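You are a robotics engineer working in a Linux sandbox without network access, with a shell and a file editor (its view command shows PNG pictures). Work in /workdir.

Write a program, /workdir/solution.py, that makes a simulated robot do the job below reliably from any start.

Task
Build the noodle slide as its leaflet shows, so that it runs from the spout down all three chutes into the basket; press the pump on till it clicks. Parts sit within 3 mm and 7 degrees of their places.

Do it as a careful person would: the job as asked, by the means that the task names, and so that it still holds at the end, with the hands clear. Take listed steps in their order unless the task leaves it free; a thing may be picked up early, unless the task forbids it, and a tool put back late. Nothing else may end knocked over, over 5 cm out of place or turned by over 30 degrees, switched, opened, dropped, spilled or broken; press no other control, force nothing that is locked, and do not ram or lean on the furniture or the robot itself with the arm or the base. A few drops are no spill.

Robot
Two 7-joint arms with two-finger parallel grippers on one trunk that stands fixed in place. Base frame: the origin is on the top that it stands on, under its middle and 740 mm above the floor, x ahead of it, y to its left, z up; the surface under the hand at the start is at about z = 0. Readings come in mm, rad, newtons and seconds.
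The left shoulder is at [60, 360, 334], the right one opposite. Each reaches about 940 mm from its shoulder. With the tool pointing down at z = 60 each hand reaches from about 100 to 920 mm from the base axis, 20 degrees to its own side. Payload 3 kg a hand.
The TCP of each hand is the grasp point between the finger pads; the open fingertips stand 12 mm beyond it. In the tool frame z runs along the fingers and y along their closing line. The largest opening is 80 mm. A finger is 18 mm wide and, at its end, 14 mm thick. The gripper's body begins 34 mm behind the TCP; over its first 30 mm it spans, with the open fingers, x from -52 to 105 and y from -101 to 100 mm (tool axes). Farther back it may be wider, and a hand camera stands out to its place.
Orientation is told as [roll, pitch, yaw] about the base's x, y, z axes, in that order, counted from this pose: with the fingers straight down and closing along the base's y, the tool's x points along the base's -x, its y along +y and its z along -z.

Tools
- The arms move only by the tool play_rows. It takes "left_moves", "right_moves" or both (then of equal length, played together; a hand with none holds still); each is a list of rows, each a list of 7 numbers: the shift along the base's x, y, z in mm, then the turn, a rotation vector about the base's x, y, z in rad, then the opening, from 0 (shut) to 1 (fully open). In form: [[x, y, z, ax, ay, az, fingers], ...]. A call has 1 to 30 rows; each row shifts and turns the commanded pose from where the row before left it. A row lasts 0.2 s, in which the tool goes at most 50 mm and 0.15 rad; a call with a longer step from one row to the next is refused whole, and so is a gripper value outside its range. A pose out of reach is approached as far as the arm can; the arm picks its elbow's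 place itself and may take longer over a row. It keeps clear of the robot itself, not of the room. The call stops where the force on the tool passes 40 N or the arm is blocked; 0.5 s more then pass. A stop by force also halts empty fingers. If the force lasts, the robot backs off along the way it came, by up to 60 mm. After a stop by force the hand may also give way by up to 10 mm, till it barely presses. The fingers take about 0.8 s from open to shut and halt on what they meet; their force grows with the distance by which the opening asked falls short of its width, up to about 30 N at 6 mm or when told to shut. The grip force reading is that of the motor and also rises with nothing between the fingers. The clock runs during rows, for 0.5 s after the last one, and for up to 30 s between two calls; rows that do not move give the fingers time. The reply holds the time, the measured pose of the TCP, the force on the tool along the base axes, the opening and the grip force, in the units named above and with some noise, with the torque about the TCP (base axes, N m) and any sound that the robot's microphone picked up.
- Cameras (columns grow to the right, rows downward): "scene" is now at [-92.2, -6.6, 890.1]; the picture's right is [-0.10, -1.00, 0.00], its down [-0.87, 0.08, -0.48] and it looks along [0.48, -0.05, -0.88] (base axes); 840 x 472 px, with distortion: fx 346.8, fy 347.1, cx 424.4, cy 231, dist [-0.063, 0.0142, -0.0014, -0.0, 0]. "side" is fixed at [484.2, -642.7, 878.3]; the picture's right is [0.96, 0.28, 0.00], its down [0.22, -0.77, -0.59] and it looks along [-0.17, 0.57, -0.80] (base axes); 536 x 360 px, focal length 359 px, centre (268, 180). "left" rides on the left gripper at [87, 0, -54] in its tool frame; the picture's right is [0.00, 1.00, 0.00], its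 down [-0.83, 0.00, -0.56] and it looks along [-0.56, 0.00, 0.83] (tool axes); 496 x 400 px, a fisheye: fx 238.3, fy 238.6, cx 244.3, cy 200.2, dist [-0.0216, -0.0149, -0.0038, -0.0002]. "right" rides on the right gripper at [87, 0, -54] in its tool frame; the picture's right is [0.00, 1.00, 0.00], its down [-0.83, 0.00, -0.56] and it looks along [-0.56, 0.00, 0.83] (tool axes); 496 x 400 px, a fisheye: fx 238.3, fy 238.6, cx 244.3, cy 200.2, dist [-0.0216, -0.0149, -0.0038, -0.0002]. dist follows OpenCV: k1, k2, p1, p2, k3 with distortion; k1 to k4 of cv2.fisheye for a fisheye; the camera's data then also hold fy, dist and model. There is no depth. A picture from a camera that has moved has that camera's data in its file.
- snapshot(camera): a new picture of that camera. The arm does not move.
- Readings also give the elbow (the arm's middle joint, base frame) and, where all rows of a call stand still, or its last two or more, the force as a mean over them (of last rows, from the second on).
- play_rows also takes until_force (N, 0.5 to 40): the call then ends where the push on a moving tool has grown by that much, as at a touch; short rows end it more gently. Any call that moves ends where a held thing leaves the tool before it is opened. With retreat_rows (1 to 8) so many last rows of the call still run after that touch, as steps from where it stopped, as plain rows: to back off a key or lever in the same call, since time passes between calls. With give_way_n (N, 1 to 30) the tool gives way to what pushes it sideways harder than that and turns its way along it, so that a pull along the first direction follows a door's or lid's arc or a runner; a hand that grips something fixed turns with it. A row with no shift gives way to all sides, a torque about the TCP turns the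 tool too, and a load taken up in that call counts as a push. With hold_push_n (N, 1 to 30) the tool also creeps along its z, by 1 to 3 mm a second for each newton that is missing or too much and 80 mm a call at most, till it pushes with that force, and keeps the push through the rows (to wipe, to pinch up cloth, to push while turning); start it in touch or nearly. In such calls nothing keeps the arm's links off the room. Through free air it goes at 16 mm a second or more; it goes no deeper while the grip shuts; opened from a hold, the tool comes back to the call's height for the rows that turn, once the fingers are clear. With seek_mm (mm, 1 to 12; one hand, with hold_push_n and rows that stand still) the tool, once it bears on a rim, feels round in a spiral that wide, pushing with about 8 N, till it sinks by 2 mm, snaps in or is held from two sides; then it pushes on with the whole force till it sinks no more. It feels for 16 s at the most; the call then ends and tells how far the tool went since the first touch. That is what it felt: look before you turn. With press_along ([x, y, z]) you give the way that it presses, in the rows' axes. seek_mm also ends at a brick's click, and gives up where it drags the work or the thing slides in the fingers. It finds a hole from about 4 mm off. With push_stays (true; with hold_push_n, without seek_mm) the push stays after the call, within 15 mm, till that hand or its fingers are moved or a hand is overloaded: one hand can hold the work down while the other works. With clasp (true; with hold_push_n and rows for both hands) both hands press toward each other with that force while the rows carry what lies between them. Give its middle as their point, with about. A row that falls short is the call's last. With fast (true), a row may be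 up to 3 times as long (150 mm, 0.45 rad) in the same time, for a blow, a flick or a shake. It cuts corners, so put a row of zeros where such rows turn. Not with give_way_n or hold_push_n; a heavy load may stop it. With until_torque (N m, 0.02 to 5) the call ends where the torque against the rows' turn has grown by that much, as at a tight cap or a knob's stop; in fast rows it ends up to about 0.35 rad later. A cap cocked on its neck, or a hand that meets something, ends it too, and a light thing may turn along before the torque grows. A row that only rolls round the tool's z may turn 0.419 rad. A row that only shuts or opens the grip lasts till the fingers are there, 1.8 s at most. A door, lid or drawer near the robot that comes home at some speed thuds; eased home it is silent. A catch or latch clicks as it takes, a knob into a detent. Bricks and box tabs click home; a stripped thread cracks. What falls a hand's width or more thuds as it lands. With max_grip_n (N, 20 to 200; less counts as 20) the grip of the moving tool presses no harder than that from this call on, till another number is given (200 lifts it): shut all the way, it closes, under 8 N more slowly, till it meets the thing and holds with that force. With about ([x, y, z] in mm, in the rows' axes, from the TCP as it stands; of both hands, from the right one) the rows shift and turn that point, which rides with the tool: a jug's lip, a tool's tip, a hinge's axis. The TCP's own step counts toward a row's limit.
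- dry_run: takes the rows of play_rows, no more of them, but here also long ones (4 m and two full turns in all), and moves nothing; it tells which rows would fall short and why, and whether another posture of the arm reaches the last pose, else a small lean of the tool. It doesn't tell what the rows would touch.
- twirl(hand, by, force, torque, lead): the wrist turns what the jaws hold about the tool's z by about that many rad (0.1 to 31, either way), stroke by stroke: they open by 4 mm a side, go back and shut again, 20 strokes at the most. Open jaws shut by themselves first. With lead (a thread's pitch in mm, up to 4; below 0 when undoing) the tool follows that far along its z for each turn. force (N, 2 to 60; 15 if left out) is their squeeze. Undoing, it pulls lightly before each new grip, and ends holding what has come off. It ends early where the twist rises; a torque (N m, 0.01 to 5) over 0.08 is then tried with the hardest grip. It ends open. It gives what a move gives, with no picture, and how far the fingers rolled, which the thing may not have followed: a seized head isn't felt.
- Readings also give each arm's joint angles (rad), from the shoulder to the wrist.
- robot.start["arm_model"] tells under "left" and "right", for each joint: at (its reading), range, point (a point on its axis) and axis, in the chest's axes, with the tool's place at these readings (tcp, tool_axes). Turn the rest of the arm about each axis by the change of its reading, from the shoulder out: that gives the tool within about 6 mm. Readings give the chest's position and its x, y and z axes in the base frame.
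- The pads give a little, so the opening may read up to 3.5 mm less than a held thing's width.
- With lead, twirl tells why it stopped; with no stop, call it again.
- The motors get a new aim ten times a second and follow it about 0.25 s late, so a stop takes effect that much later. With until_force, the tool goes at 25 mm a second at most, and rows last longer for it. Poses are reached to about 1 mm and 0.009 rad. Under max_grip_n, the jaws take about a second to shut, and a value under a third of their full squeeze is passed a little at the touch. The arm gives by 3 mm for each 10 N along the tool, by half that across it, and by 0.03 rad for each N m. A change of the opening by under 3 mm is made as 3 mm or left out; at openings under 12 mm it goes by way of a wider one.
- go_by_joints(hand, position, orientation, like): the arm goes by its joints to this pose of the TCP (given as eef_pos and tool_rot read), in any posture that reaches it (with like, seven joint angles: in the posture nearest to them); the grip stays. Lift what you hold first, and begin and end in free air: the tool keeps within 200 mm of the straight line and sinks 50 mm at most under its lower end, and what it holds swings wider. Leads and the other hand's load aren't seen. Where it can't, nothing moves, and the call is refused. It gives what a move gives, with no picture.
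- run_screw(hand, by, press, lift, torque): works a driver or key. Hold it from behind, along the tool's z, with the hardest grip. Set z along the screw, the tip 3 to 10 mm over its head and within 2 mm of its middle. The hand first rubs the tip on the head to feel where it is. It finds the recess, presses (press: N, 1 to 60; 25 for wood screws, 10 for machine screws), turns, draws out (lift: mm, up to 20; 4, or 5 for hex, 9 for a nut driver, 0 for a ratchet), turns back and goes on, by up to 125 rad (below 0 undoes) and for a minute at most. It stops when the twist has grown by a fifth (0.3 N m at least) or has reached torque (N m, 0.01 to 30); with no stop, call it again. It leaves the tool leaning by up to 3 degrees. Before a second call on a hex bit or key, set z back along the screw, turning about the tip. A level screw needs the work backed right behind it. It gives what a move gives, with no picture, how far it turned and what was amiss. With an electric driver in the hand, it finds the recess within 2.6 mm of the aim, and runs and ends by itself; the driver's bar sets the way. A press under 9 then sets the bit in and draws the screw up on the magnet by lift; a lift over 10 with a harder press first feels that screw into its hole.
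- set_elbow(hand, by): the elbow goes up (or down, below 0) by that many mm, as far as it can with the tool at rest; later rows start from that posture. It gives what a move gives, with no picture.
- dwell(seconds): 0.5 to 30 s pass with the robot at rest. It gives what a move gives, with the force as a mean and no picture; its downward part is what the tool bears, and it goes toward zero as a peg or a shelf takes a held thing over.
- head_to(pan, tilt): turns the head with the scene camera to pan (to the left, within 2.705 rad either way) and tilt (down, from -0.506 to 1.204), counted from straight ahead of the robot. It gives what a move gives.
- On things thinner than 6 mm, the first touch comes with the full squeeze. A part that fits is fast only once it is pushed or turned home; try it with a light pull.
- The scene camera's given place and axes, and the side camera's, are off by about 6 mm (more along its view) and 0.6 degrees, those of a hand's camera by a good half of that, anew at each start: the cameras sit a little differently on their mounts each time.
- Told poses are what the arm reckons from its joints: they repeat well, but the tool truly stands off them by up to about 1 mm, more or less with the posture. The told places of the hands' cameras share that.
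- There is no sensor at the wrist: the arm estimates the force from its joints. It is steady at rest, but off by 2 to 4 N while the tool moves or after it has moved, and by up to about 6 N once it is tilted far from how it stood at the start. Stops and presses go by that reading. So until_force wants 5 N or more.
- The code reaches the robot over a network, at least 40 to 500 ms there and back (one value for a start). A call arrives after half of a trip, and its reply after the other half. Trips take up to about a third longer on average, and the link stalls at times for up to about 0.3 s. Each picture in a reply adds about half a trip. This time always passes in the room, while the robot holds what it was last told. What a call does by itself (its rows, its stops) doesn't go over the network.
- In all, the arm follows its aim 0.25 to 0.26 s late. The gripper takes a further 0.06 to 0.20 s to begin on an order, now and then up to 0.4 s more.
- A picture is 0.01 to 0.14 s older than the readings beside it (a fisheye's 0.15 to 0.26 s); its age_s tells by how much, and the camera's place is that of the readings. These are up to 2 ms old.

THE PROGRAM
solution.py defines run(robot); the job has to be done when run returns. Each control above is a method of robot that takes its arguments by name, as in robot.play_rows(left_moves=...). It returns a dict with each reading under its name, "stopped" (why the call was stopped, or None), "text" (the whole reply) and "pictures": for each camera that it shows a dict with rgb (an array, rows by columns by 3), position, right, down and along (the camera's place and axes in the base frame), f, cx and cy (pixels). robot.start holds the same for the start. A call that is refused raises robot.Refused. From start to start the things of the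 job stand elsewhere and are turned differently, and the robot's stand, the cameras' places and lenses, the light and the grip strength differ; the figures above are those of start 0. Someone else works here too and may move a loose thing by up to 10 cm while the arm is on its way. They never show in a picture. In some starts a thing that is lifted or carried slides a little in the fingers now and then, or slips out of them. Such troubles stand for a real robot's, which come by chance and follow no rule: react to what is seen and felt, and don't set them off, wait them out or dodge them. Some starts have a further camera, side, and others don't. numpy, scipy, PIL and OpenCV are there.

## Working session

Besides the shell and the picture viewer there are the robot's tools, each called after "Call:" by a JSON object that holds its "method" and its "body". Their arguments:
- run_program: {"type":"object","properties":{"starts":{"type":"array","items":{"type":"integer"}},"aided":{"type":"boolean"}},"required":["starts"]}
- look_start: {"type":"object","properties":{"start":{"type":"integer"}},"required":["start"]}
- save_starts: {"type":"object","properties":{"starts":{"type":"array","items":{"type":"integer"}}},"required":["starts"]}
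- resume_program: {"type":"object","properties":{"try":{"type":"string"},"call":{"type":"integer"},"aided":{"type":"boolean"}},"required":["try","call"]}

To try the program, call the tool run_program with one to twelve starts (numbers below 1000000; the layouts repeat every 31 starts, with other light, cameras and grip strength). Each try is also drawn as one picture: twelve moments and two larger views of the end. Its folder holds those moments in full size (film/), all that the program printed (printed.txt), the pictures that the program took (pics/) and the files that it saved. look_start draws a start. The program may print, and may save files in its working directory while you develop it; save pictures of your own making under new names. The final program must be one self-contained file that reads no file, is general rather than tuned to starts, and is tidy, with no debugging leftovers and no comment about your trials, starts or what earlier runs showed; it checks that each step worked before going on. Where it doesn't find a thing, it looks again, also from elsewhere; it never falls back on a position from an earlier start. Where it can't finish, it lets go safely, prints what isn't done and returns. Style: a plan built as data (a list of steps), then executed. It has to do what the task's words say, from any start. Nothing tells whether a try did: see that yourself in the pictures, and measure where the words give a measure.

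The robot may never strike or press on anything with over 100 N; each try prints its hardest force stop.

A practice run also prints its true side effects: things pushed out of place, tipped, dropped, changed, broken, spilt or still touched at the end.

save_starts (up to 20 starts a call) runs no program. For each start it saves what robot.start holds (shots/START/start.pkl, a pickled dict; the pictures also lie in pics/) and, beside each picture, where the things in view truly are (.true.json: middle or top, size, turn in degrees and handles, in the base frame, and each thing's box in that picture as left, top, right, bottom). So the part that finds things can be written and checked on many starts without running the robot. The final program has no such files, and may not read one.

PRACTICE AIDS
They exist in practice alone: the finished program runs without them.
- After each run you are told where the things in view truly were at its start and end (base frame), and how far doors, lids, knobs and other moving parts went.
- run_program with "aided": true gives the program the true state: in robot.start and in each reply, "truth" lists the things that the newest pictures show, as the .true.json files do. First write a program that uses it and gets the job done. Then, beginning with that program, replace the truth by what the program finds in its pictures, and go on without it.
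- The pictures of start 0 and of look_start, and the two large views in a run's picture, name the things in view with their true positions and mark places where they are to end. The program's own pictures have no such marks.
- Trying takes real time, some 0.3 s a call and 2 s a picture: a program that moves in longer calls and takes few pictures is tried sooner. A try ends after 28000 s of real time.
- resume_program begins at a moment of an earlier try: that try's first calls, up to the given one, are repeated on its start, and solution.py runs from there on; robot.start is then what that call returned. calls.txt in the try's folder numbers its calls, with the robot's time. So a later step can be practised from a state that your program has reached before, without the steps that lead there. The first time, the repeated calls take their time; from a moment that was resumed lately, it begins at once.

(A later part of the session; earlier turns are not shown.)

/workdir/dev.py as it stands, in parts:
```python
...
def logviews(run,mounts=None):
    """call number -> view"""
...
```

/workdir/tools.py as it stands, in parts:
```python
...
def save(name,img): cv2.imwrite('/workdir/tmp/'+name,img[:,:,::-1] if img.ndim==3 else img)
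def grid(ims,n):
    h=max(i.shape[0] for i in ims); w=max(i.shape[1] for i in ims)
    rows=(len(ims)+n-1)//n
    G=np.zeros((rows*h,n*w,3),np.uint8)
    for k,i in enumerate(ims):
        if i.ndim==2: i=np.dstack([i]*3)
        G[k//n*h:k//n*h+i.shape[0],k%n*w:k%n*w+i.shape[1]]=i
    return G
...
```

```bash
cd /workdir; cat src/k_work.py src/l_job.py; cat build.py dev.py devtail.py
```

```text
# ---------------------------------------------------------------------------
# Taking, passing and fitting parts
# ---------------------------------------------------------------------------

TWISTS = (0, 6, -6, 13, -13, 21, -21)       # degrees to try where a socket does not go onto its peg
PUSHES = (12, 18, 25, 32, 39, 40)           # newtons to try till a part clicks


class Builder:
    def __init__(self, shop):
        self.shop, self.rig = shop, shop.rig
        self.inspected = False

    def travel(self, hand, goal, q):
        if not self.shop.travel(hand, goal, q):
            raise Trouble(f"the {hand} hand finds no clear way")

    def back_off(self, hand, grasp):
        """Opens the fingers and draws the hand back along them."""
        self.rig.fingers(hand, max(grasp.opening, self.rig.width(hand) + 4 * (self.rig.asked[hand] == 0)))
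        self.rig.slide(hand, backed(self.rig.tool(hand), STAND_OFF), 10)

    # Taking

    def choose(self, step):
        """The part that is easiest to get to the step's place, and how to take it."""
        shop = self.shop
        parts = sorted((part for part in shop.loose if part.kind is step.kind),
                       key=lambda part: (tilt_of(part.pose) // 10, np.linalg.norm(part.middle - shop.basin.middle)))
        seats = shop.seats(step)
        direct = [Planner(shop, part, part.pose, seats) for part in parts]
        by_a_stop = [Planner(shop, part, part.pose, shop.spots(part, part.pose), seats) for part in parts]
        for effort, planner in (*itertools.product(EFFORTS, direct), *itertools.product(ASIDE, by_a_stop)):
            pick = planner.best_pick(effort)
            if pick:
                note("effort", "a" if planner.goal else EFFORTS.index(effort)) if effort is not EFFORTS[0] else None  #DEV
                return planner.part, pick
        raise Trouble(f"no {step.kind.name} can be taken" if parts else f"no {step.kind.name} is to be seen")

    def grip(self, hand, part, grasp):
        """Goes in from the stand-off and shuts the fingers on the part."""
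        tool = part.pose @ grasp.tool
        self.rig.slide(hand, backed(tool, STAND_OFF - 10))
        stopped = self.rig.slide(hand, tool, 5, until_force=10)
        if not stopped and gap_between(self.rig.tool(hand), tool)[0] < 4:
            self.rig.fingers(hand, 0)
        note("   gripped", part.kind.name, self.rig.width(hand), inv(tool) @ self.rig.tool(hand), self.rig.force(hand))  #DEV
        if self.rig.asked[hand] or abs(self.rig.width(hand) - grasp.width + 1) > 3.5:
            self.shop.failed.append(tool)
            self.back_off(hand, grasp)
            raise Trouble(f"the fingers did not get hold of the {part.kind.name}")
        return replace(grasp, tool=inv(part.pose) @ self.rig.tool(hand))

    def take(self, step):
        shop, rig = self.shop, self.rig
        part, pick = self.choose(step)
        for _ in range(3):
            hand, before = pick.hand, part.pose
            note("pick", hand, part.pose, part.pose @ pick.grasp.tool, pick.grasp.lean)  #DEV
            shop.rest(OTHER[hand])
            rig.fingers(hand, pick.grasp.opening)
            shop.failed.append(part.pose @ pick.grasp.tool)
            self.travel(hand, backed(part.pose @ pick.grasp.tool, STAND_OFF), pick.q)
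            shop.failed.pop()
            shop.sight_loose(part, rig.look(hand))
            grasp = kept_still(part.kind, pick.grasp, before, part.pose)
            if abs(wrap(yaw_of(inv(before) @ part.pose), 90)) < 6 or not part.kind.top:
                break
            part, pick = self.choose(step)
        else:
            raise Trouble(f"the {part.kind.name}'s peg is not seen clearly")
        grasp = self.grip(hand, part, grasp)
        shop.loose.remove(part)
        shop.hold = Hold(hand, part, grasp, part.pose)
        rig.slide(hand, raised(rig.tool(hand), LIFT), 5, until_force=15)
        self.check_hold()

    def check_hold(self):
        hold = self.shop.hold
        if not self.shop.is_held():
            raise Trouble(f"the {hold.part.kind.name} has slipped out of the fingers")
        view = self.rig.look(hold.hand)
        if not self.shop.sight_held(view):
            raise Trouble(f"the {hold.part.kind.name} is not in the fingers as it should be")
        return view

    # Carrying

    def hand_over(self, plan):
        shop, rig, hold = self.shop, self.rig, self.shop.hold
        giver, taker, part, given = hold.hand, plan.taker.hand, hold.part, hold.grasp
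        note("hand over", plan.meeting @ hold.grasp.tool, plan.meeting @ plan.taker.grasp.tool)  #DEV
        self.travel(giver, plan.meeting @ given.tool, plan.giver_q)
        rig.fingers(taker, plan.taker.grasp.opening)
        self.travel(taker, backed(plan.meeting @ plan.taker.grasp.tool, STAND_OFF), plan.taker.q)
        before = rig.tool(giver) @ inv(given.tool)
        if not (shop.is_held() and shop.sight_held(rig.look(giver), rig.look(taker))):
            raise Trouble(f"the {part.kind.name} is not in the fingers as it should be")
        grasp = kept_still(part.kind, plan.taker.grasp, before, part.pose)
        if gap_between(part.pose @ grasp.tool, plan.meeting @ plan.taker.grasp.tool)[1] > 6 or np.linalg.norm(
                part.middle - apply(before, part.kind.mesh.middle)) > 3:
            raise Trouble(f"the {part.kind.name} has slid in the fingers")
        hold.grasp, hold.hand = self.grip(taker, part, grasp), taker
        self.back_off(giver, given)
        shop.withdraw(giver)
        self.check_hold()

    def find_socket(self):
        """Shows the held part's foot to the other hand's camera, to learn how its socket is turned."""
        shop, hold = self.shop, self.shop.hold
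        hand, viewer, side = hold.hand, OTHER[hold.hand], SIDE[hold.hand]
        for x, lean in ((430, 30), (360, 15), (480, 40)):
            room, stance = shop.room(hand), shop.stance(hand)
            shown = shift(x, np.clip(shop.middle, -100, 100) + 60 * side, 330) @ turn(X, -lean * side)
            tools = [shown @ turn(Z, yaw) @ hold.grasp.tool for yaw in range(0, 360, 45)]
            options = [(cost, tool, q) for tool in tools for cost, q in room.postures(tool, stance.opening, stance.q)[:1]]
            if any(shop.travel(hand, tool, q) for _, tool, q in sorted(options, key=lambda entry: entry[0])):
                views = shop.look_at(viewer, place_of(shown), 150, 65 * side, -25)
                seen = views and shop.sight_held(self.rig.look(hand), *views)
                shop.withdraw(viewer)
                note("   socket", seen and settle_peg(Thing(hold.part.kind, hold.part.pose), views, []))  #DEV
                if seen and settle_peg(Thing(hold.part.kind, hold.part.pose), views, []) > CONVINCING:
                    return
        raise Trouble(f"the {hold.part.kind.name}'s socket is not to be seen")

    def bring(self, seats, efforts=EFFORTS, goal=(), socket_hidden=False):
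        """Gets the held part over one of the seats. Tells which, or None if it finds no way."""
        shop, hold = self.shop, self.shop.hold
        shop.rest(OTHER[hold.hand])
        for _ in range(5):
            planner = Planner(shop, hold.part, hold.part.pose, seats, goal)
            plan = planner.onward(shop.stance(hold.hand), hold.grasp, efforts)
            if plan is None:
                break
            if isinstance(plan, HandOver):
                self.hand_over(plan)
            elif socket_hidden:
                self.find_socket()
                socket_hidden = False
            else:
                note("deliver", hold.hand, plan.seat @ hold.grasp.tool)  #DEV
                self.travel(hold.hand, raised(plan.seat @ hold.grasp.tool, HOVER), plan.q)
                return plan.seat
        return None

    # Setting down

    def nearest_seat(self, step, pose):
        return min(self.shop.seats(step), key=lambda seat: gap_between(seat, pose)[1])

    def lower(self, seat, beyond=1.0):
        """Lets the held part down till it bears. Tells how high over the seat that is."""
        hold, rig = self.shop.hold, self.rig
        hand, tool = hold.hand, seat @ hold.grasp.tool
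        above = raised(tool, PEG_LENGTH + 3)
        if rig.slide(hand, above, 8):
            raise Trouble(f"the {hold.part.kind.name} did not get over its place")
        rig.settle(hand, above)
        rig.slide(hand, raised(rig.tool(hand), -PEG_LENGTH - 3 - beyond), 1.5, until_force=7)
        note("   lowered", step_between(tool, rig.tool(hand)) * [1, 1, 1, 57, 57, 57], rig.force(hand))  #DEV
        return rig.tool(hand)[2, 3] - tool[2, 3]

    def slip_on(self, step, seat):
        """Sets the part on its peg. Where it sticks at the tip, slackens the fingers to let it slide home."""
        shop, rig, hold = self.shop, self.rig, self.shop.hold
        hand, part = hold.hand, hold.part
        for twist in TWISTS:
            shop.sight_basin(self.check_hold())
            seat = self.nearest_seat(step, seat)
            if gap_between(seat, part.pose)[1] > 30 or tilt_of(part.pose) > 8:
                raise Trouble(f"the {part.kind.name} has slid in the fingers")
            if self.lower(seat @ turn(Z, twist)) < 3:
                return seat
            rig.fingers(hand, hold.grasp.width + 5)
            seen = shop.sight_placed(part, seat @ turn(Z, twist), rig.look(hand))
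            if seen and part.pose[2, 3] - seat[2, 3] < 7:
                return seat
            rig.fingers(hand, 0)
            rig.slide(hand, raised(rig.tool(hand), HOVER - PEG_LENGTH), 4)
        raise Trouble(f"the {part.kind.name} does not go onto its peg")

    def leave(self, step, seat):
        """Lets go, and checks that the part is in its place."""
        shop, hold = self.shop, self.shop.hold
        part, shop.hold = hold.part, None
        self.back_off(hold.hand, hold.grasp)
        view = self.rig.look(hold.hand)
        part.pose = seat
        shop.stacks[step.site].append(part)
        shop.follow_basin([view])
        seat = part.pose
        seen = shop.sight_placed(part, seat, view)
        if not seen or part.pose[2, 3] - seat[2, 3] > 5:
            part.views = [view]
            shop.loose += [shop.stacks[step.site].pop()]
            raise Trouble(f"the {part.kind.name} is not in its place")
        square = yaw_of(shop.basin.pose)
        yaw = square + wrap(yaw_of(part.pose) - square, 90 if part.kind.top else 360)
        part.pose = upright(*place_of(part.pose)[:2], seat[2, 3], yaw)

    def put_aside(self, goal=()):
        """Sets the held part down on a free spot, if possible one from where it can be got to the goal."""
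        shop, hold = self.shop, self.shop.hold
        spots = shop.spots(hold.part, hold.source)
        spot = self.bring(spots, ASIDE, goal)
        if spot is None:
            spot = self.bring([*spots, hold.source])
        if spot is None:
            raise Trouble(f"no way is found to set down the {hold.part.kind.name}")
        note("aside", spot)  #DEV
        self.lower(spot, 12)
        shop.hold = None
        self.back_off(hold.hand, hold.grasp)
        shop.look_again(place_of(spot))

    # The kinds of step

    def fit(self, step):
        shop, self.inspected = self.shop, False
        if shop.hold and (shop.hold.troubles > 2 or shop.hold.part.kind is not step.kind):
            self.put_aside()
        if not shop.hold:
            self.take(step)
        seat = self.bring(shop.seats(step), socket_hidden=step.kind.keyed and not step.kind.top)
        if seat is None:
            self.put_aside(shop.seats(step))
        else:
            self.leave(step, self.slip_on(step, seat))

    def press(self, step):
        """Presses on the part's peg with shut fingers, harder each time, till it clicks."""
        shop, rig = self.shop, self.rig
        part = shop.stacks[step.site][step.level]
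        above = raised(part.pose, part.kind.top + PEG_LENGTH + 30)
        options = []
        for hand in SIDE:
            room, stance = shop.room(hand, other=shop.resting(OTHER[hand])), shop.stance(hand)
            for tool in (above @ turn(Z, yaw) @ FINGERS_DOWN for yaw in range(0, 360, 30)):
                if room.is_clear(stance, [tool], TIGHT):
                    options += [(cost, hand, tool, q) for cost, q in room.postures(tool, stance.opening, stance.q)[:1]]
        if not options:
            raise Trouble(f"no hand gets to the {part.kind.name}")
        _, hand, above, q = min(options, key=lambda entry: entry[0])
        shop.rest(OTHER[hand])
        self.travel(hand, above, q)
        rig.fingers(hand, 0)
        rig.settle(hand, above)
        for push in PUSHES:
            if not part.clicked:
                heard = len(rig.sounds)
                rig.slide(hand, raised(above, -42), 3 if push == PUSHES[-1] else 1.5, until_force=push)
                note("   pressed", push, rig.tool(hand)[2, 3] - above[2, 3], rig.sounds[heard:])  #DEV
                part.clicked = clicks(rig.sounds[heard:])
        rig.slide(hand, raised(above, 30), 10)
        rig.fingers(hand, MAX_OPENING)
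        if not part.clicked:
            raise Trouble(f"the {part.kind.name} has not clicked")

    def inspect(self, step):
        """Looks the whole slide over, so that what has come off it is fitted again."""
        self.shop.floor = FLOOR
        self.shop.take_stock(self.shop.look_around(self.shop.basin.middle + 90 * Z, 360, 3))
        self.inspected = True

    def is_done(self, step):
        if step.action == "inspect":
            return self.inspected
        parts = self.shop.stacks[step.site][step.level:]
        return bool(parts) and (step.action == "fit" or parts[0].clicked)

    def recover(self):
        """Gets the hands clear after some trouble, and finds out how things now stand."""
        shop, rig, hold = self.shop, self.rig, self.shop.hold
        place = place_of(rig.tool(hold.hand if hold else rig.last_moved))
        if hold and not shop.is_held():
            shop.hold = None
            rig.call("dwell", seconds=3)
        if gap_between(*map(rig.tool, SIDE))[0] < 250:
            shop.withdraw(shop.free_hands[0])
        if shop.hold:
            hold.troubles += 1
            shop.withdraw(hold.hand)
            place = shop.basin.middle
        shop.look_again(place)


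def clicks(sounds):
    return any(word in sound for sound in sounds for word in ("snap", "click"))


# ---------------------------------------------------------------------------
# The job, in the leaflet's order
# ---------------------------------------------------------------------------

@dataclass(frozen=True)
class Step:
    action: str
    kind: Kind = BASIN
    site: str = "all"
    level: int = 0                          # how many parts are under it
    headings: tuple = (0, 90, 180, 270)     # degrees from the basin's x axis that it may face

    def __str__(self):
        return f"{self.action} {self.kind.name} ({self.site})"


PLAN = [
    Step("fit", DISH, "red post"),
    Step("fit", BASKET, "ring"),
    Step("fit", PUMP, "black post"),
    Step("press", PUMP, "black post"),
    Step("fit", JOINT, "first green post"),
    Step("fit", CHUTE, "first green post", 1, (180,)),
    Step("fit", JOINT, "second green post"),
    Step("fit", JOINT, "second green post", 1),
    Step("fit", CHUTE, "second green post", 2, (-90,)),
    Step("fit", JOINT, "third green post"),
    Step("fit", JOINT, "third green post", 1),
    Step("fit", JOINT, "third green post", 2),
    Step("fit", CHUTE, "third green post", 3, (0,)),
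    Step("fit", RISER, "black post", 1),
    Step("fit", SPOUT, "black post", 2, (0,)),
    Step("inspect"),
]
MOST_TRIES = 14         # at any one step, recoveries included


def carry_out(builder):
    """Does the first step that is not done, for as long as there is one. Returns the steps that are left."""
    tries, troubled = collections.Counter(), False
    while (left := [step for step in PLAN if not builder.is_done(step)]) and tries[left[0]] < MOST_TRIES:
        tries[left[0]] += 1
        try:
            if troubled:
                builder.recover()
            else:
                dump(builder.shop)  #DEV
                note("STEP", left[0], left[0].level)  #DEV
                getattr(builder, left[0].action)(left[0])
            troubled = False
        except Trouble as trouble:
            print(f"{left[0]}: {trouble}")
            note("TROUBLE", trouble)  #DEV
            troubled = True
    return left


def clear_hands(builder):
    shop = builder.shop
    if shop.hold and shop.is_held():
        builder.put_aside()
    for hand in SIDE:
        shop.rest(hand)
        builder.rig.fingers(hand, MAX_OPENING)


def run(robot):
    builder, left = Builder(Shop(Rig(robot))), PLAN
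    try:
        builder.shop.survey()
        left = carry_out(builder)
        clear_hands(builder)
    except Trouble as trouble:
        print("Giving up:", trouble)
    print("Not done: " + ", ".join(map(str, left)) if left else "The slide is built.")
import glob,sys,re
src=''.join(open(f).read() for f in sorted(glob.glob('/workdir/src/[a-w]_*.py')))
if len(sys.argv)>1 and sys.argv[1]=='final':
    src=''.join(l for l in src.splitlines(True) if '#DEV' not in l)
else:
    src+=open('/workdir/devtail.py').read()
    if len(sys.argv)>1: src+=open(sys.argv[1]).read()
    else: src+="\n_run=run\ndef run(robot): dev_run(robot,_run)\n"
open('/workdir/solution.py','w').write(src)
compile(src,'solution.py','exec')
import glob,time,sys
for f in sorted(glob.glob('/workdir/src/[a-w]_*.py')): exec(compile(open(f).read(),f,'exec'))
exec(open('/workdir/devtail.py').read())
import tools
from tools import save,grid,up,log,load,pickle
np.set_printoptions(precision=2,suppress=True,linewidth=200)
_S=load(0);ARMS={h:Arm(_S,h) for h in('left','right')}
def tool_of(s,h):
    T=shift(s[h+'_eef_pos']);T[:3,:3]=Rotation.from_euler('xyz',s[h+'_tool_rot']).as_matrix();return T@FINGERS_DOWN
class Fake:
    Refused=KeyError
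    def __init__(s): s.start=_S
    def snapshot(s,camera): return {'pictures':{camera:s.pic}}
def mkviews(L,mounts=None):
    rig=Rig(Fake());V=[]
    if mounts: rig.mounts=mounts
    for l in L:
        rig.state=l['state'];rig.robot.pic=l['pic'];v=rig.look(l['cam']);v.cam=l['cam'];v.tag=l['tag'];v.tool=rig.tool(v.cam) if v.cam in SIDE else None;V.append(v)
    return V,rig.mounts
def kind_of(name):
    if 'board' in name: return None
    for k in (LEAFLET,BASIN,*PARTS):
        if k.name in name: return k
def mstr(m): return step_between(np.eye(4),m)*[1,1,1,57.3,57.3,57.3]
def ref(s):
    th,M=pickle.load(open('/workdir/ref.pkl','rb'))[s];V,M=mkviews(tools.slog(s),M)
    return [Thing(KN[n],p) for n,p in th],V,M
class Sim:
    """kinematics only"""
    Refused=KeyError
    def __init__(s,start=None):
        s.start=dict(start or _S);s.q={h:np.array(s.start[h+'_joint angles']) for h in SIDE};s.w={h:80. for h in SIDE};s.stop={h:0 for h in SIDE}
        s.cmd={h:tool_of(s.start,h) for h in SIDE};s.n=0
    def reply(s):
        r={'stopped':None,'text':''};s.n+=1
        for h in SIDE:
            T=ARMS[h].tools(s.q[h])[0];r[h+'_eef_pos']=place_of(T);r[h+'_tool_rot']=Rotation.from_matrix((T@FINGERS_DOWN)[:3,:3]).as_euler('xyz')
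            r[h+'_joint angles']=s.q[h];r[h+'_grip_width']=s.w[h];r[h+'_wrist_force']=[0,0,0]
        return r
    def play_rows(s,**k):
        for h in SIDE:
            T=ARMS[h].tools(s.q[h])[0]
            for row in k.get(h+'_moves',[]):
                assert np.linalg.norm(row[:3])<=50 and np.linalg.norm(row[3:6])<=.15,row
                T=nudged(T,np.array(row[:6]));s.q[h]=ARMS[h].solve(s.q[h],T,8)[0][0];s.w[h]=max(row[6]*80,s.stop[h])
        return s.reply()
    def go_by_joints(s,hand,position,orientation,like):
        s.q[hand]=np.array(like);return s.reply()
    def head_to(s,**k): return s.reply()
    def dry_run(s,**k): return {}
def world(run,robot=None):
    if isinstance(run,int): th,M=pickle.load(open('/workdir/ref.pkl','rb'))[run]
    else: th,M=pickle.load(open(glob.glob(f'/workdir/runs/{run}*/world.pkl')[0],'rb'))
    shop=Shop(Rig(robot or Sim()));T=[Thing(KN[n],p) for n,p in th]
    shop.basin=[t for t in T if t.kind is BASIN][0];shop.loose=[t for t in T if t.kind is not BASIN]
    for c in shop.rig.mounts: shop.rig.mounts[c][:]=M[c]
    shop.floor=FLOOR
    if not robot:
        for h in SIDE: shop.rest(h)
    return shop
class Replay:
    def __init__(s,run):
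        s.start,s.log,s.n0=(*pickle.load(open(glob.glob(f'/workdir/runs/{run}*/log.pkl')[0],'rb')),0)[:3];s.n=0;REC[0]=s
    class Refused(Exception): pass
    def __getattr__(s,name):
        def call(**k):
            if s.n>=len(s.log): raise SystemExit('log ends')
            n,kk,r=s.log[s.n];s.n+=1
            if n!=name: raise SystemExit(f'diverged at {s.n}: {name} for {n}')
            if isinstance(r,str): raise s.Refused(r)
            return r
        return call
def logviews(run,mounts=None):
    """call number -> view"""
    R=Replay(run);rig=Rig(Fake());rig.state=dict(R.start);V={};REC[0]=None
    if mounts: rig.mounts=mounts
    for i,(n,k,rep) in enumerate(R.log,1+R.n0):
        if n=='snapshot':
            rig.robot.pic=rep['pictures'][k['camera']];V[i]=v=rig.look(k['camera']);v.cam=k['camera'];v.state=dict(rig.state);v.age=rig.robot.pic['age_s']
            v.tool=rig.tool(v.cam) if v.cam in SIDE else None
        elif not isinstance(rep,str) and n!='dry_run': rig.state.update(rep)
    return V
def state(run,n=None,sim=False):
    rig=Rig(Sim());shop=restore(rig,run,n)
    if sim:
        for h in SIDE: rig.robot.q[h]=np.array(shop.saved['state'][h+'_joint angles'])
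        rig.state.update(rig.robot.reply())
    return shop

import pickle, time, traceback, os
def ps(v):
    if isinstance(v,np.ndarray) and v.shape==(4,4):
        if abs(v[2,2])>.9 and np.linalg.norm(v[:3,3])<25 and gap_between(np.eye(4),v)[1]<25:
            return '<%.1f %.1f %.1f|%.1f %.1f %.1f>'%tuple(step_between(np.eye(4),v)*[1,1,1,57.3,57.3,57.3])
        w=v@FINGERS_DOWN if v[2,2]<-.5 else v
        return '(%.1f %.1f %.1f y%.1f t%.1f)'%(*v[:3,3],yaw_of(w),tilt_of(w))
    if isinstance(v,np.ndarray): return str(v.round(1).tolist()).replace(',','')
    if isinstance(v,float): return '%.2f'%v
    return str(v)
NOTES=[];REC=[None]
def note(*a):
    line=('%d '%REC[0].n if REC[0] else '')+' '.join(ps(v) for v in a);NOTES.append(line)
    if VERBOSE: print(line)
VERBOSE=False
class Recorder:
    def __init__(s,robot,n=0): s.robot=robot;s.start=robot.start;s.Refused=robot.Refused;s.log=[];s.n=n;REC[0]=s
    def __getattr__(s,name):
        def call(**k):
            s.n+=1
            try: r=getattr(s.robot,name)(**k)
            except s.Refused as e:
                s.log.append((name,k,'REFUSED '+str(e)));note('REFUSED',name,e);raise
            s.log.append((name,k,dict(r)))
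            if r.get('stopped') and name!='dry_run': note('   stop:',r['stopped'][:90])
            for key in r:
                if 'sound' in key or 'heard' in key: note('   sound:',key,r[key])
            return r
        return call
def dev_run(robot,body):
    rec=Recorder(robot);t0=time.process_time()
    try: body(rec)
    except Exception: traceback.print_exc();NOTES.append(traceback.format_exc())
    print('calls',rec.n,'pics',sum(c[0]=='snapshot' for c in rec.log),'cpu %.0f'%(time.process_time()-t0),'clock',[c[2]['time'] for c in rec.log if 'time' in c[2] and not isinstance(c[2],str)][-1:])
    pickle.dump((STATES,RAW),open('states.pkl','wb'));pickle.dump((dict(robot.start),rec.log,rec.n-len(rec.log)),open('log.pkl','wb'));open('notes.txt','w').write('\n'.join(NOTES)+'\n')
def resumed(robot):
    S=pickle.load(open('/workdir/shots/0/start.pkl','rb'))
    robot.start={**S,**robot.start};return Rig(robot)
STATES={};RAW={};KN={k.name:k for k in (LEAFLET,BASIN,PAD,*PARTS)}
def dump(shop):
    if not isinstance(shop.rig.robot,Recorder) or shop.hold: return
    def th(t):
        for v in t.views:
            if id(v) not in RAW:
                d={k:x for k,x in v.__dict__.items() if k not in('colours','mount')};d['rgb']=v.rgb.astype('u1');d['pads']=[]
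                d['cam']=[c for c,m in shop.rig.mounts.items() if m is v.mount][0];RAW[id(v)]=d;KEEP.append(v)
        return t.kind.name,t.pose.copy(),[id(v) for v in t.views],t.clicked
    STATES[REC[0].n]=dict(basin=th(shop.basin),loose=[th(t) for t in shop.loose],
        stacks={k:[th(t) for t in v] for k,v in shop.stacks.items()},mounts={k:m.copy() for k,m in shop.rig.mounts.items()},asked=dict(shop.rig.asked),state={k:v for k,v in shop.rig.state.items() if k!='pictures'})
KEEP=[]
def restore(rig,run,n=None):
    import glob
    S,raw=pickle.load(open(glob.glob(f'/workdir/runs/{run}*/states.pkl')[0],'rb'));S=S[n or min(S)];shop=Shop(rig);V={}
    for c in rig.mounts: rig.mounts[c][:]=S['mounts'][c]
    def view(i):
        if i not in V:
            v=V[i]=View.__new__(View);v.__dict__.update(raw[i]);v.rgb=v.rgb.astype('f4');v.colours=colour_maps(v.rgb);v.mount=rig.mounts[v.cam]
        return V[i]
    def th(t): return Thing(KN[t[0]],t[1],[view(i) for i in t[2]],(*t,True)[3])
    shop.basin=th(S['basin']);shop.loose=[th(t) for t in S['loose']+S.get('scenery',[])]
    shop.stacks={k:[th(t) for t in v] for k,v in S['stacks'].items()};rig.asked=S['asked'];shop.floor=FLOOR;shop.saved=S
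    return shop
def resume(robot,run,n,steps=None):
    def body(rec):
        rec.n=n;shop=restore(resumed(rec),run,n)
        B=Builder(shop);print('left',len(carry_out(B)));clear_hands(B)
    dev_run(robot,body)
```

```bash
cd /workdir; ls runs/020_start32; cat runs/020_start32/notes.txt | head -150
```

```text
calls.txt
film
film.png
log.pkl
notes.txt
pics
printed.txt
solution.py
states.pkl
49 basin (388.6 102.4 0.2 y-90.7 t0.0) 0.38 <0.0 0.0 0.0|0.0 0.0 0.0> <-2.0 3.3 -1.5|-0.4 0.1 -0.0> <-4.5 -0.5 1.5|0.1 0.2 0.0>
49 basket (515.8 -188.1 6.7 y-1.6 t15.3) 0.29 7
49 dish (303.7 -308.0 8.1 y144.9 t0.0) 0.49 7
49 pump (402.5 -241.7 29.4 y-130.1 t90.2) 0.43 7
49 spout (316.1 510.6 7.9 y-165.5 t0.0) 0.37 7
49 chute (220.9 359.8 7.9 y57.4 t0.0) 0.44 7
49 chute (375.9 357.4 7.7 y-68.7 t0.0) 0.41 7
49 chute (455.9 364.9 7.9 y-90.2 t0.0) 0.39 7
49 joint (438.8 -82.1 14.3 y88.6 t60.4) 0.39 7
49 joint (393.2 -156.3 8.1 y-49.8 t0.0) 0.38 7
49 joint (191.3 -70.1 15.5 y169.9 t90.3) 0.38 7
49 joint (240.0 -195.3 8.1 y-90.7 t0.0) 0.40 7
49 joint (214.0 -346.1 8.1 y12.8 t0.0) 0.35 5
49 joint (264.1 -99.4 8.1 y-97.6 t0.0) 0.38 7
49 basin (388.6 102.4 0.2 y-90.7 t0.0) 0.38 <0.0 0.0 0.0|0.0 0.0 0.0> <-2.0 3.3 -1.5|-0.4 0.1 -0.0> <-4.5 -0.5 1.5|0.1 0.2 0.0>
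49 search [370.0 102.4 20.0] riser
64    basin seen <0.3 0.1 -0.2|0.0 -0.0 -0.0> 0.37
64 search [220.0 -177.6 20.0] riser
75    basin seen <-0.4 -0.8 0.2|-0.1 -0.0 0.1> 0.37
75 riser (111.2 260.3 23.7 y-149.3 t94.6) 0.19 2
75 STEP fit dish (red post) 0
75 pick left (303.7 -308.0 8.1 y144.9 t0.0) (303.7 -308.0 43.6 y-155.1 t0.0) 0.00
79    loose seen <-0.4 -0.1 1.9|0.4 -0.6 -0.3> 0.60 0.70
79 dish (303.5 -308.3 8.2 y145.4 t0.0) 0.46 6
82    gripped dish 51.10 <0.0 0.1 -0.3|-0.2 -0.3 0.3> [-0.3 -2.3 -0.6]
84    held seen <0.9 0.0 -3.3|-1.4 0.0 0.3> 0.53 19
88    held seen (-1.3 -1.4 0.8 y35.2 t3.2) 0.34 1
89    socket 0.26
89 deliver left (397.2 133.1 69.5 y-85.8 t3.5)
91    held seen <1.1 -0.1 -1.3|-0.4 -0.4 -2.1> 0.34 1
91    basin seen <-0.1 0.9 0.7|0.2 0.0 -0.1> 0.40
94    stop: stopped in row 6 (left hand): the force on the tool changed by as much as was asked; the c
94    lowered [0.4 1.5 12.5 -0.3 0.4 0.2] [0.2 1.5 2.1]
96    placed <1.4 0.0 13.8|1.4 1.2 0.7> 0.39 [14.0 9.0 13.0 39.0]
99    held seen <0.2 0.3 -1.3|-2.3 0.7 -1.3> 0.40 1
99    basin seen <-0.2 -0.0 -0.2|-0.0 -0.0 0.0> 0.39
102    stop: stopped in row 4 (left hand): the force on the tool changed by as much as was asked; the c
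102    lowered [-0.3 -0.3 13.9 0.1 -0.0 -0.1] [1.5 0.5 1.5]
104    placed <2.2 0.2 14.1|1.1 1.4 1.0> 0.27 [7.0 7.0 6.0 27.0]
107    held seen <0.4 0.0 -0.8|-1.7 -0.6 -0.4> 0.39 1
107    basin seen <-0.0 0.0 0.1|0.0 0.0 -0.0> 0.40
112    stop: stopped in row 5 (left hand): the force on the tool changed by as much as was asked; the c
112    lowered [0.3 0.7 13.9 -0.1 0.1 0.1] [-0.8 1.4 3.7]
114    placed <2.2 0.1 13.9|-0.3 0.0 -1.8> 0.31 [7.0 7.0 7.0 31.0]
115    stop: stopped in row 1 (left hand): the force on the tool passed its limit at 40 N (the readings
117    held seen <0.3 1.7 -3.7|-6.5 1.4 5.4> 0.43 19
117    basin seen <-0.1 0.4 0.1|-0.0 0.0 -0.0> 0.36
120    stop: stopped in row 4 (left hand): the force on the tool changed by as much as was asked; the c
120    lowered [0.1 -0.1 14.4 0.3 0.1 0.1] [0.6 0.1 2.8]
122    placed <-0.1 -0.1 9.0|0.3 -0.5 -0.5> 0.16 [12.0 12.0 16.0 12.0]
125    held seen <0.3 -0.5 0.9|-0.8 0.5 1.5> 0.32 19
125    basin seen <0.0 -0.6 -0.3|0.0 -0.0 0.1> 0.41
131    stop: stopped in row 5 (left hand): the force on the tool changed by as much as was asked; the c
131    lowered [-0.1 0.1 13.3 -0.2 -0.2 -0.0] [0.2 0.4 2.1]
133    placed <0.6 -0.0 8.3|0.5 -0.7 -0.1> 0.14 [13.0 12.0 14.0 12.0]
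136    held seen <1.0 0.7 -1.1|0.8 -1.1 -1.9> 0.44 1
136    basin seen <0.2 0.5 0.2|0.0 -0.0 -0.0> 0.38
139    stop: stopped in row 5 (left hand): the force on the tool changed by as much as was asked; the c
139    lowered [0.3 -0.3 15.1 -0.3 -0.2 -0.0] [0.0 -0.8 2.6]
141    placed <-0.8 -0.0 10.4|-1.0 -0.2 -0.5> 0.13 [11.0 13.0 12.0 13.0]
144    held seen <-0.2 0.5 0.3|-0.4 0.2 0.3> 0.38 1
144    basin seen <-0.3 -0.2 0.1|-0.0 0.0 0.0> 0.42
150    stop: stopped in row 6 (left hand): the force on the tool changed by as much as was asked; the c
150    lowered [-0.4 -0.2 12.9 0.2 -0.1 0.0] [1.7 -1.3 0.4]
152    placed <0.3 -0.2 13.9|2.2 -0.4 -1.2> 0.15 [13.0 13.0 13.0 15.0]
154 TROUBLE the dish does not go onto its peg
167    basin seen <0.3 -0.7 -0.5|-0.2 -0.0 0.1> 0.36
167 STEP fit dish (red post) 0
173    held seen <-0.2 -0.1 -0.4|-4.0 -1.9 -4.7> 0.33 1
174    socket 0.30
174 deliver left (394.0 129.8 62.8 y-89.7 t17.7)
176    held seen <1.0 0.3 -1.5|0.9 -0.4 -1.5> 0.39 1
176    basin seen <-0.2 0.9 0.6|0.2 0.0 -0.1> 0.39
179    stop: stopped in row 6 (left hand): the force on the tool changed by as much as was asked; the c
179    lowered [0.4 0.7 13.2 0.1 0.0 -0.2] [-0.2 0.0 0.0]
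181    placed <-0.2 0.1 12.0|-0.0 0.0 -0.8> 0.09 [8.0 9.0 7.0 9.0]
184    held seen <0.8 0.4 -0.1|-0.0 0.4 0.3> 0.40 1
184    basin seen <0.0 -0.2 -0.2|-0.0 -0.0 0.1> 0.39
188    stop: stopped in row 4 (left hand): the force on the tool changed by as much as was asked; the c
188    lowered [0.1 0.1 14.1 -0.1 0.1 -0.1] [0.7 0.3 1.6]
190    placed <0.7 -0.4 -0.8|-0.2 0.4 0.5> 0.11 [11.0 8.0 5.0 8.0]
193    held seen <0.6 0.1 0.0|0.1 -0.6 -0.7> 0.39 1
193    basin seen <-0.0 0.2 0.2|0.0 0.0 -0.1> 0.39
199    stop: stopped in row 5 (left hand): the force on the tool changed by as much as was asked; the c
199    lowered [0.9 0.4 13.3 -0.4 0.1 0.1] [-0.4 -1.3 1.4]
201    placed <0.2 -0.3 -1.2|-0.8 0.4 -0.1> 0.10 [10.0 7.0 6.0 8.0]
204    held seen <0.4 0.1 0.0|0.1 -0.7 -2.2> 0.40 1
204    basin seen <0.1 -0.1 -0.0|-0.0 -0.0 0.1> 0.37
210    stop: stopped in row 3 (left hand): the force on the tool changed by as much as was asked; the c
210    lowered [0.3 -0.7 15.4 -0.1 -0.3 0.2] [0.8 1.0 1.7]
212    placed <0.3 -0.3 -1.2|0.5 0.9 -1.6> 0.14 [14.0 12.0 14.0 13.0]
215    held seen <0.3 -1.0 0.8|-1.2 -1.1 -1.3> 0.36 1
215    basin seen <0.1 0.0 0.1|-0.0 0.0 -0.1> 0.40
218    stop: stopped in row 5 (left hand): the force on the tool changed by as much as was asked; the c
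218    lowered [0.2 0.6 13.2 0.1 -0.0 -0.0] [0.9 -1.2 0.3]
220    placed <0.4 0.1 13.0|-0.2 -0.1 0.2> 0.13 [10.0 11.0 12.0 13.0]
223    held seen <0.2 1.1 -0.4|1.6 0.3 -1.5> 0.36 1
223    basin seen <0.1 0.2 -0.1|0.0 -0.0 0.0> 0.34
229    stop: stopped in row 5 (left hand): the force on the tool changed by as much as was asked; the c
229    lowered [0.2 -0.9 15.1 0.1 -0.1 -0.3] [-0.1 -2.8 1.7]
231    placed <-0.1 0.1 -1.6|0.5 0.5 -1.6> 0.15 [15.0 10.0 14.0 12.0]
234    held seen <0.4 0.1 -0.6|-1.6 -0.2 0.2> 0.36 1
234    basin seen <-0.2 -0.1 -0.1|-0.0 0.0 -0.1> 0.40
237    stop: stopped in row 4 (left hand): the force on the tool changed by as much as was asked; the c
237    lowered [0.5 0.2 14.1 -0.1 0.1 0.3] [-1.7 -1.6 1.3]
239    placed <0.2 0.2 7.9|-0.4 0.2 -0.3> 0.14 [12.0 10.0 14.0 13.0]
241 TROUBLE the dish does not go onto its peg
253    basin seen <-0.0 -0.9 -0.5|-0.1 0.0 0.2> 0.34
253 STEP fit dish (red post) 0
259    held seen <-0.9 0.3 0.9|-3.9 -1.4 -4.0> 0.38 1
260    socket 0.27
260 deliver left (402.2 128.5 62.4 y-11.0 t21.1)
262    held seen <0.5 0.2 -0.6|0.0 0.5 0.4> 0.36 1
262    basin seen <-0.5 0.6 0.3|0.1 -0.0 -0.0> 0.46
265    stop: stopped in row 7 (left hand): the force on the tool changed by as much as was asked; the c
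265    lowered [-0.5 -0.1 12.2 -0.3 0.1 0.1] [0.2 0.3 2.3]
267    placed <0.6 -0.3 9.0|-0.5 -1.0 0.6> 0.16 [12.0 11.0 16.0 14.0]
270    held seen <0.8 0.0 -0.0|-0.0 0.5 -1.0> 0.37 1
270    basin seen <0.1 -0.3 0.1|-0.0 -0.0 -0.0> 0.46
275    stop: stopped in row 5 (left hand): the force on the tool changed by as much as was asked; the c
275    lowered [0.1 -0.3 12.9 -0.0 -0.0 -0.1] [0.7 0.7 1.7]
277    placed <-0.1 -0.3 13.0|0.2 -1.0 -0.2> 0.10 [9.0 8.0 9.0 10.0]
280    held seen <-0.1 0.0 0.3|-0.2 -0.3 -0.4> 0.37 1
280    basin seen <0.1 0.1 0.0|0.0 -0.0 0.0> 0.44
283    stop: stopped in row 7 (left hand): the force on the tool changed by as much as was asked; the c
283    lowered [-0.3 0.5 11.9 -0.3 0.1 0.0] [-0.3 -1.7 1.0]
285    placed <0.1 -0.2 9.0|0.4 -0.3 1.0> 0.17 [12.0 11.0 17.0 12.0]
288    held seen <0.8 -0.1 0.1|-0.1 0.4 0.1> 0.39 1
288    basin seen <-0.1 0.2 0.1|0.0 -0.0 0.0> 0.43
291    stop: stopped in row 5 (left hand): the force on the tool changed by as much as was asked; the c
291    lowered [-0.2 -0.3 12.7 0.1 -0.1 0.1] [-0.9 -0.4 0.8]
293    placed <0.1 0.0 13.2|0.3 -1.3 -0.5> 0.09 [6.0 6.0 7.0 9.0]
296    held seen <0.2 0.0 -0.3|0.5 0.6 0.7> 0.37 1
296    basin seen <0.4 -0.3 -0.1|-0.0 0.1 -0.0> 0.44
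299    stop: stopped in row 5 (left hand): the force on the tool changed by as much as was asked; the c
299    lowered [0.3 -0.2 12.9 -0.1 0.2 -0.1] [-0.3 -1.4 1.6]
301    placed <-0.4 0.3 10.8|-1.4 0.5 0.5> 0.15 [13.0 10.0 12.0 15.0]
304    held seen <0.6 -0.2 -0.1|0.1 0.8 1.8> 0.33 1
304    basin seen <-0.3 0.2 0.0|0.0 -0.0 0.1> 0.42
307    stop: stopped in row 4 (left hand): the force on the tool changed by as much as was asked; the c
307    lowered [-0.3 0.3 14.0 -0.3 -0.1 -0.0] [-0.8 -0.2 2.4]
309    placed <0.0 0.2 7.6|-0.6 -0.8 0.2> 0.07 [5.0 5.0 7.0 7.0]
312    held seen <0.5 -0.3 -0.3|0.1 0.3 1.1> 0.33 1
312    basin seen <0.4 -0.3 -0.2|-0.0 0.0 -0.1> 0.41
315    stop: stopped in row 4 (left hand): the force on the tool changed by as much as was asked; the c
315    lowered [0.4 0.1 14.1 -0.0 -0.1 -0.2] [1.1 -0.7 1.5]
317    placed <0.2 0.3 10.9|0.1 0.6 0.1> 0.15 [14.0 12.0 14.0 15.0]
319 TROUBLE the dish does not go onto its peg
331    basin seen <-0.1 -0.1 -0.2|-0.1 0.0 0.1> 0.35
331 STEP fit dish (red post) 0
```

View /workdir/runs/020_start32/film.png

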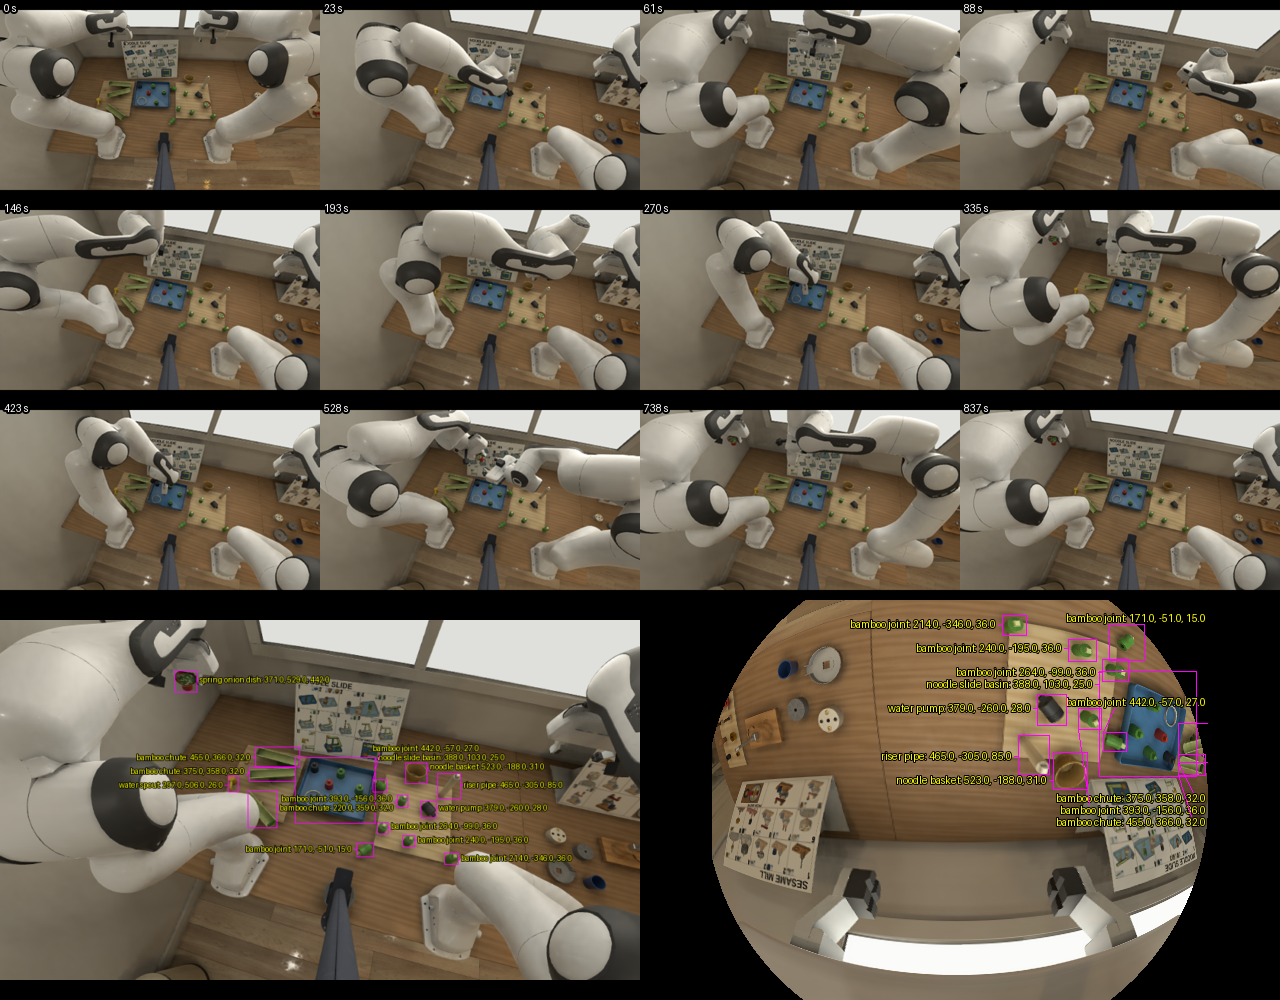

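```bash
cd /workdir; cat t35.py pv.py lg.py; sed -n 80,100p runs/020_start32/calls.txt | cut -c1-200; sed -n 150,200p runs/020_start32/notes.txt
```

```text
from dev import *
def draw(v,things,scale=1):
    im=v.rgb.astype('u1').copy()
    im=up(im,scale) if scale!=1 else im
    for t in things:
        e=match_edges(v,t,[o for o in things if o is not t],2)
        if e is None: continue
        for p in v.pixels(e.points):
            cv2.circle(im,tuple(int(round((c+.5)*scale-.5)) for c in p),0,(255,0,255),-1)
    return im
if __name__=='__main__':
    shop=state('018',49);print([(t.kind.name,ps(t.pose)) for t in shop.loose if t.kind in(LEAFLET,RISER)])
    V=logviews('018',shop.rig.mounts);V={k:v for k,v in V.items() if k<=49};print(list(V))
    r=[t for t in shop.loose if t.kind is RISER][0]
    vs=nearest_views(list(V.values()),r.middle,4)
    save('a.png',grid([draw(v,shop.things()) for v in vs],2))
from dev import *
V=logviews(sys.argv[1]);I=eval(sys.argv[2]) if len(sys.argv)>2 else [];f=float(sys.argv[3]) if len(sys.argv)>3 else 1
if not I: print(list(V));sys.exit()
ims=[]
for i in I:
    im=up(V[i].rgb.astype('u1')[::-1,::-1][:,30:-30].copy(),f);cv2.putText(im,str(i),(3,18),0,.6,(255,255,0),2);ims.append(im)
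save('a.png',grid(ims,min(len(ims),int(1750/ims[0].shape[1]))))
from dev import *
S,L,n0=pickle.load(open(glob.glob(f'/workdir/runs/{sys.argv[1]}*/log.pkl')[0],'rb'))
for i in eval(sys.argv[2]):
    n,k,r=L[i-n0-1]
    if isinstance(r,str) or n=='snapshot': print(i,n,r if isinstance(r,str) else '',{a:np.round(b,2) if a!='hand' and a!='camera' else b for a,b in k.items()});continue
    h=k.get('hand') or ('left' if 'left_moves' in k else 'right')
    extra={a:b for a,b in r.items() if not a.startswith(('left_','right_','text','pict','chest','head','stopped in','stops so','time')) and b}
    print(i,n,h,len(k.get(h+'_moves',[])),k.get('until_force',''),ps(tool_of(r,h)),np.array(r[h+'_joint angles']),'w',r[h+'_grip_width'],'F',r[h+'_wrist_force'],str(extra)[:260])
80 197.8 s play_rows
81 201.1 s play_rows
82 202.9 s play_rows
83 206.2 s play_rows
84 206.4 s snapshot
85 211.9 s play_rows
86 217.5 s play_rows
87 217.6 s snapshot
88 217.9 s snapshot
89 223.8 s play_rows
90 226.8 s play_rows
91 227.0 s snapshot
92 228.7 s play_rows
93 229.8 s play_rows
94 231.7 s play_rows
95 233.0 s play_rows
96 233.2 s snapshot
97 234.8 s play_rows
98 237.1 s play_rows
99 237.3 s snapshot
100 239.2 s play_rows
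331 STEP fit dish (red post) 0
333 TROUBLE no way is found to set down the dish
345    basin seen <0.0 0.1 -0.1|0.0 -0.0 0.0> 0.35
345 STEP fit dish (red post) 0
347 TROUBLE no way is found to set down the dish
359    basin seen <0.3 -0.0 0.1|-0.0 0.0 0.0> 0.35
359 STEP fit dish (red post) 0
361 TROUBLE no way is found to set down the dish
373    basin seen <-0.2 -0.0 -0.0|-0.0 0.1 -0.1> 0.35
373 STEP fit dish (red post) 0
375 TROUBLE no way is found to set down the dish
387    basin seen <0.1 -0.1 -0.1|-0.0 -0.0 0.0> 0.34
```

```bash
cd /workdir; export OMP_NUM_THREADS=1 OPENBLAS_NUM_THREADS=1; cat > u1.py <<'E'
from t35 import *
ims=[]
for run,calls in (('020_start32',(88,173,259)),('020_start44',None),('020_start35',None),('020_start42',None),('020_start58',None),('020_start67',None)):
    V=logviews(run)
    if calls is None:
        L=[l.split() for l in open(f'runs/{run}/notes.txt')]
        calls=[int(L[i-1][0]) for i,l in enumerate(L) if len(l)>1 and l[1]=='socket'][:3]
    for c in calls:
        v=V[c];im=v.rgb.astype('u1')[130:270,175:315];im=up(im,3);cv2.putText(im,run[4:]+' '+str(c),(3,18),0,.6,(255,255,0),2);ims.append(im)
save('a.png',grid(ims,4))
E
python u1.py; grep -h -B1 -A8 "socket" runs/020_start{35,42,44,58,67}/notes.txt | cut -c1-130 | grep -v "stop:" | head -80
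```

```text
62    held seen (-0.3 -0.6 0.7 y37.2 t0.7) 0.35 1
63    socket 0.30
63 deliver right (364.4 220.1 70.5 y27.0 t1.4)
65    held seen <-0.8 -0.3 0.6|0.2 -0.2 -1.9> 0.36 1
65    basin seen <-0.1 -1.0 -0.1|-0.0 0.1 0.0> 0.34
68    lowered [0.9 0.1 -0.6 0.2 0.2 -0.2] [-0.4 -1.2 2.5]
71    basin seen <0.7 0.1 -0.3|0.1 0.0 -0.0> 0.39
71    placed <-0.8 0.4 -2.2|-0.7 -1.8 -0.6> 0.47 [47.0 46.0 16.0 18.0]
71 STEP fit basket (ring) 0
71 pick right (454.9 -35.7 8.0 y129.8 t0.0) (426.9 -59.0 48.9 y-50.2 t12.5) 12.50
--
64    held seen (-0.6 0.9 1.2 y-40.0 t0.7) 0.35 19
65    socket 0.35
65 deliver left (372.9 122.7 67.3 y-75.9 t0.6)
67    held seen <-0.0 0.1 0.1|-0.3 0.2 0.6> 0.33 19
67    basin seen <-0.8 -0.1 -0.0|-0.0 -0.0 0.0> 0.33
70    lowered [-0.0 -0.5 -0.7 0.2 0.3 0.1] [-1.0 0.1 0.6]
73    basin seen <-0.2 -0.3 -0.2|0.0 0.0 -0.0> 0.34
73    placed <0.4 0.3 1.1|0.0 0.8 0.9> 0.54 [54.0 54.0 34.0 11.0]
73 STEP fit basket (ring) 0
73 pick right (476.8 -124.4 7.9 y156.6 t0.0) (491.3 -91.0 48.8 y156.6 t12.5) 12.50
--
76    held seen <0.2 -1.1 -0.6|-2.9 -0.9 3.8> 0.35 1
77    socket 0.29
77 deliver left (369.3 130.1 68.8 y-155.7 t1.1)
79    held seen <1.1 0.4 -0.7|1.0 0.2 -1.9> 0.35 1
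79    basin seen <0.2 0.4 0.5|0.0 -0.0 0.0> 0.35
84    lowered [0.5 0.1 13.2 0.2 0.1 0.2] [0.3 -2.2 1.6]
86    placed <1.7 0.9 12.9|-0.6 0.7 0.8> 0.32 [12.0 14.0 14.0 32.0]
89    held seen <1.3 0.1 0.8|0.3 0.6 -1.4> 0.36 1
89    basin seen <-0.3 0.4 0.2|0.0 -0.0 0.0> 0.35
--
163    held seen <-0.8 1.0 -2.7|-8.3 0.8 2.2> 0.40 19
164    socket 0.30
164 deliver left (367.2 128.8 64.3 y-68.8 t13.7)
166    held seen <1.2 -0.3 -1.7|-2.0 1.1 -0.8> 0.39 19
166    basin seen <-0.3 0.1 0.1|0.1 -0.0 0.0> 0.38
169    lowered [-0.0 0.5 12.7 -0.2 -0.0 -0.2] [-1.0 -0.4 0.4]
171    placed <0.0 -0.0 12.5|-0.7 -0.8 -0.7> 0.10 [8.0 6.0 9.0 10.0]
174    held seen <0.4 0.4 -0.4|-0.0 0.3 0.4> 0.39 1
174    basin seen <-0.2 -0.2 -0.0|0.0 0.0 -0.1> 0.38
--
247    held seen <-0.4 0.1 -0.2|-1.7 -1.3 -3.4> 0.36 1
248    socket 0.28
248 deliver left (365.9 126.7 61.9 y-71.6 t20.5)
250    held seen <1.9 -0.2 -1.4|0.4 1.5 5.0> 0.42 19
250    basin seen <-0.7 0.3 0.4|0.1 0.0 0.1> 0.38
253    lowered [0.0 0.8 13.3 0.1 0.0 0.2] [-1.4 0.3 -0.3]
255    placed <0.0 0.3 7.3|-1.6 -0.3 0.4> 0.10 [9.0 6.0 10.0 9.0]
258    held seen <0.3 -0.1 0.4|0.4 1.0 -0.0> 0.40 1
258    basin seen <0.1 -0.3 -0.2|-0.0 0.0 -0.0> 0.38
--
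86    held seen <-0.7 0.6 1.9|1.5 -1.3 18.0> 0.35 19
87    socket 0.32
87 deliver right (356.8 134.7 72.1 y29.3 t0.2)
89    held seen <-0.7 -0.1 0.2|0.1 0.0 2.6> 0.36 1
89    basin seen <0.1 0.3 0.0|0.0 0.0 0.2> 0.30
92    lowered [0.3 0.6 10.6 -0.1 -0.2 0.2] [1.3 0.0 0.7]
94    placed <0.4 0.2 -1.0|-0.3 0.3 -0.1> 0.31 [31.0 27.0 5.0 3.0]
97    basin seen <-0.2 0.3 -0.5|0.0 -0.0 -0.1> 0.35
97    placed <-0.2 -0.4 1.4|0.4 -0.6 -0.8> 0.52 [39.0 39.0 52.0 14.0]
--
61    held seen <1.6 0.1 -2.3|-1.1 -0.2 3.9> 0.48 19
62    socket 0.33
62 deliver right (328.2 123.8 70.6 y55.4 t15.2)
64    held seen <0.1 0.0 -0.0|-0.2 0.2 -1.1> 0.53 1
64    basin seen <0.2 -0.0 -0.2|-0.1 0.1 0.0> 0.38
67    lowered [-0.4 0.3 12.7 -0.1 -0.2 0.0] [-0.4 -0.1 2.3]
69    placed <-0.5 -0.2 1.3|0.1 -0.1 0.6> 0.53 [53.0 52.0 13.0 14.0]
72    basin seen <0.2 -0.0 0.0|0.0 -0.0 0.0> 0.40
72    placed <-0.2 -0.1 1.3|0.1 -0.1 0.2> 0.75 [75.0 75.0 74.0 75.0]
```

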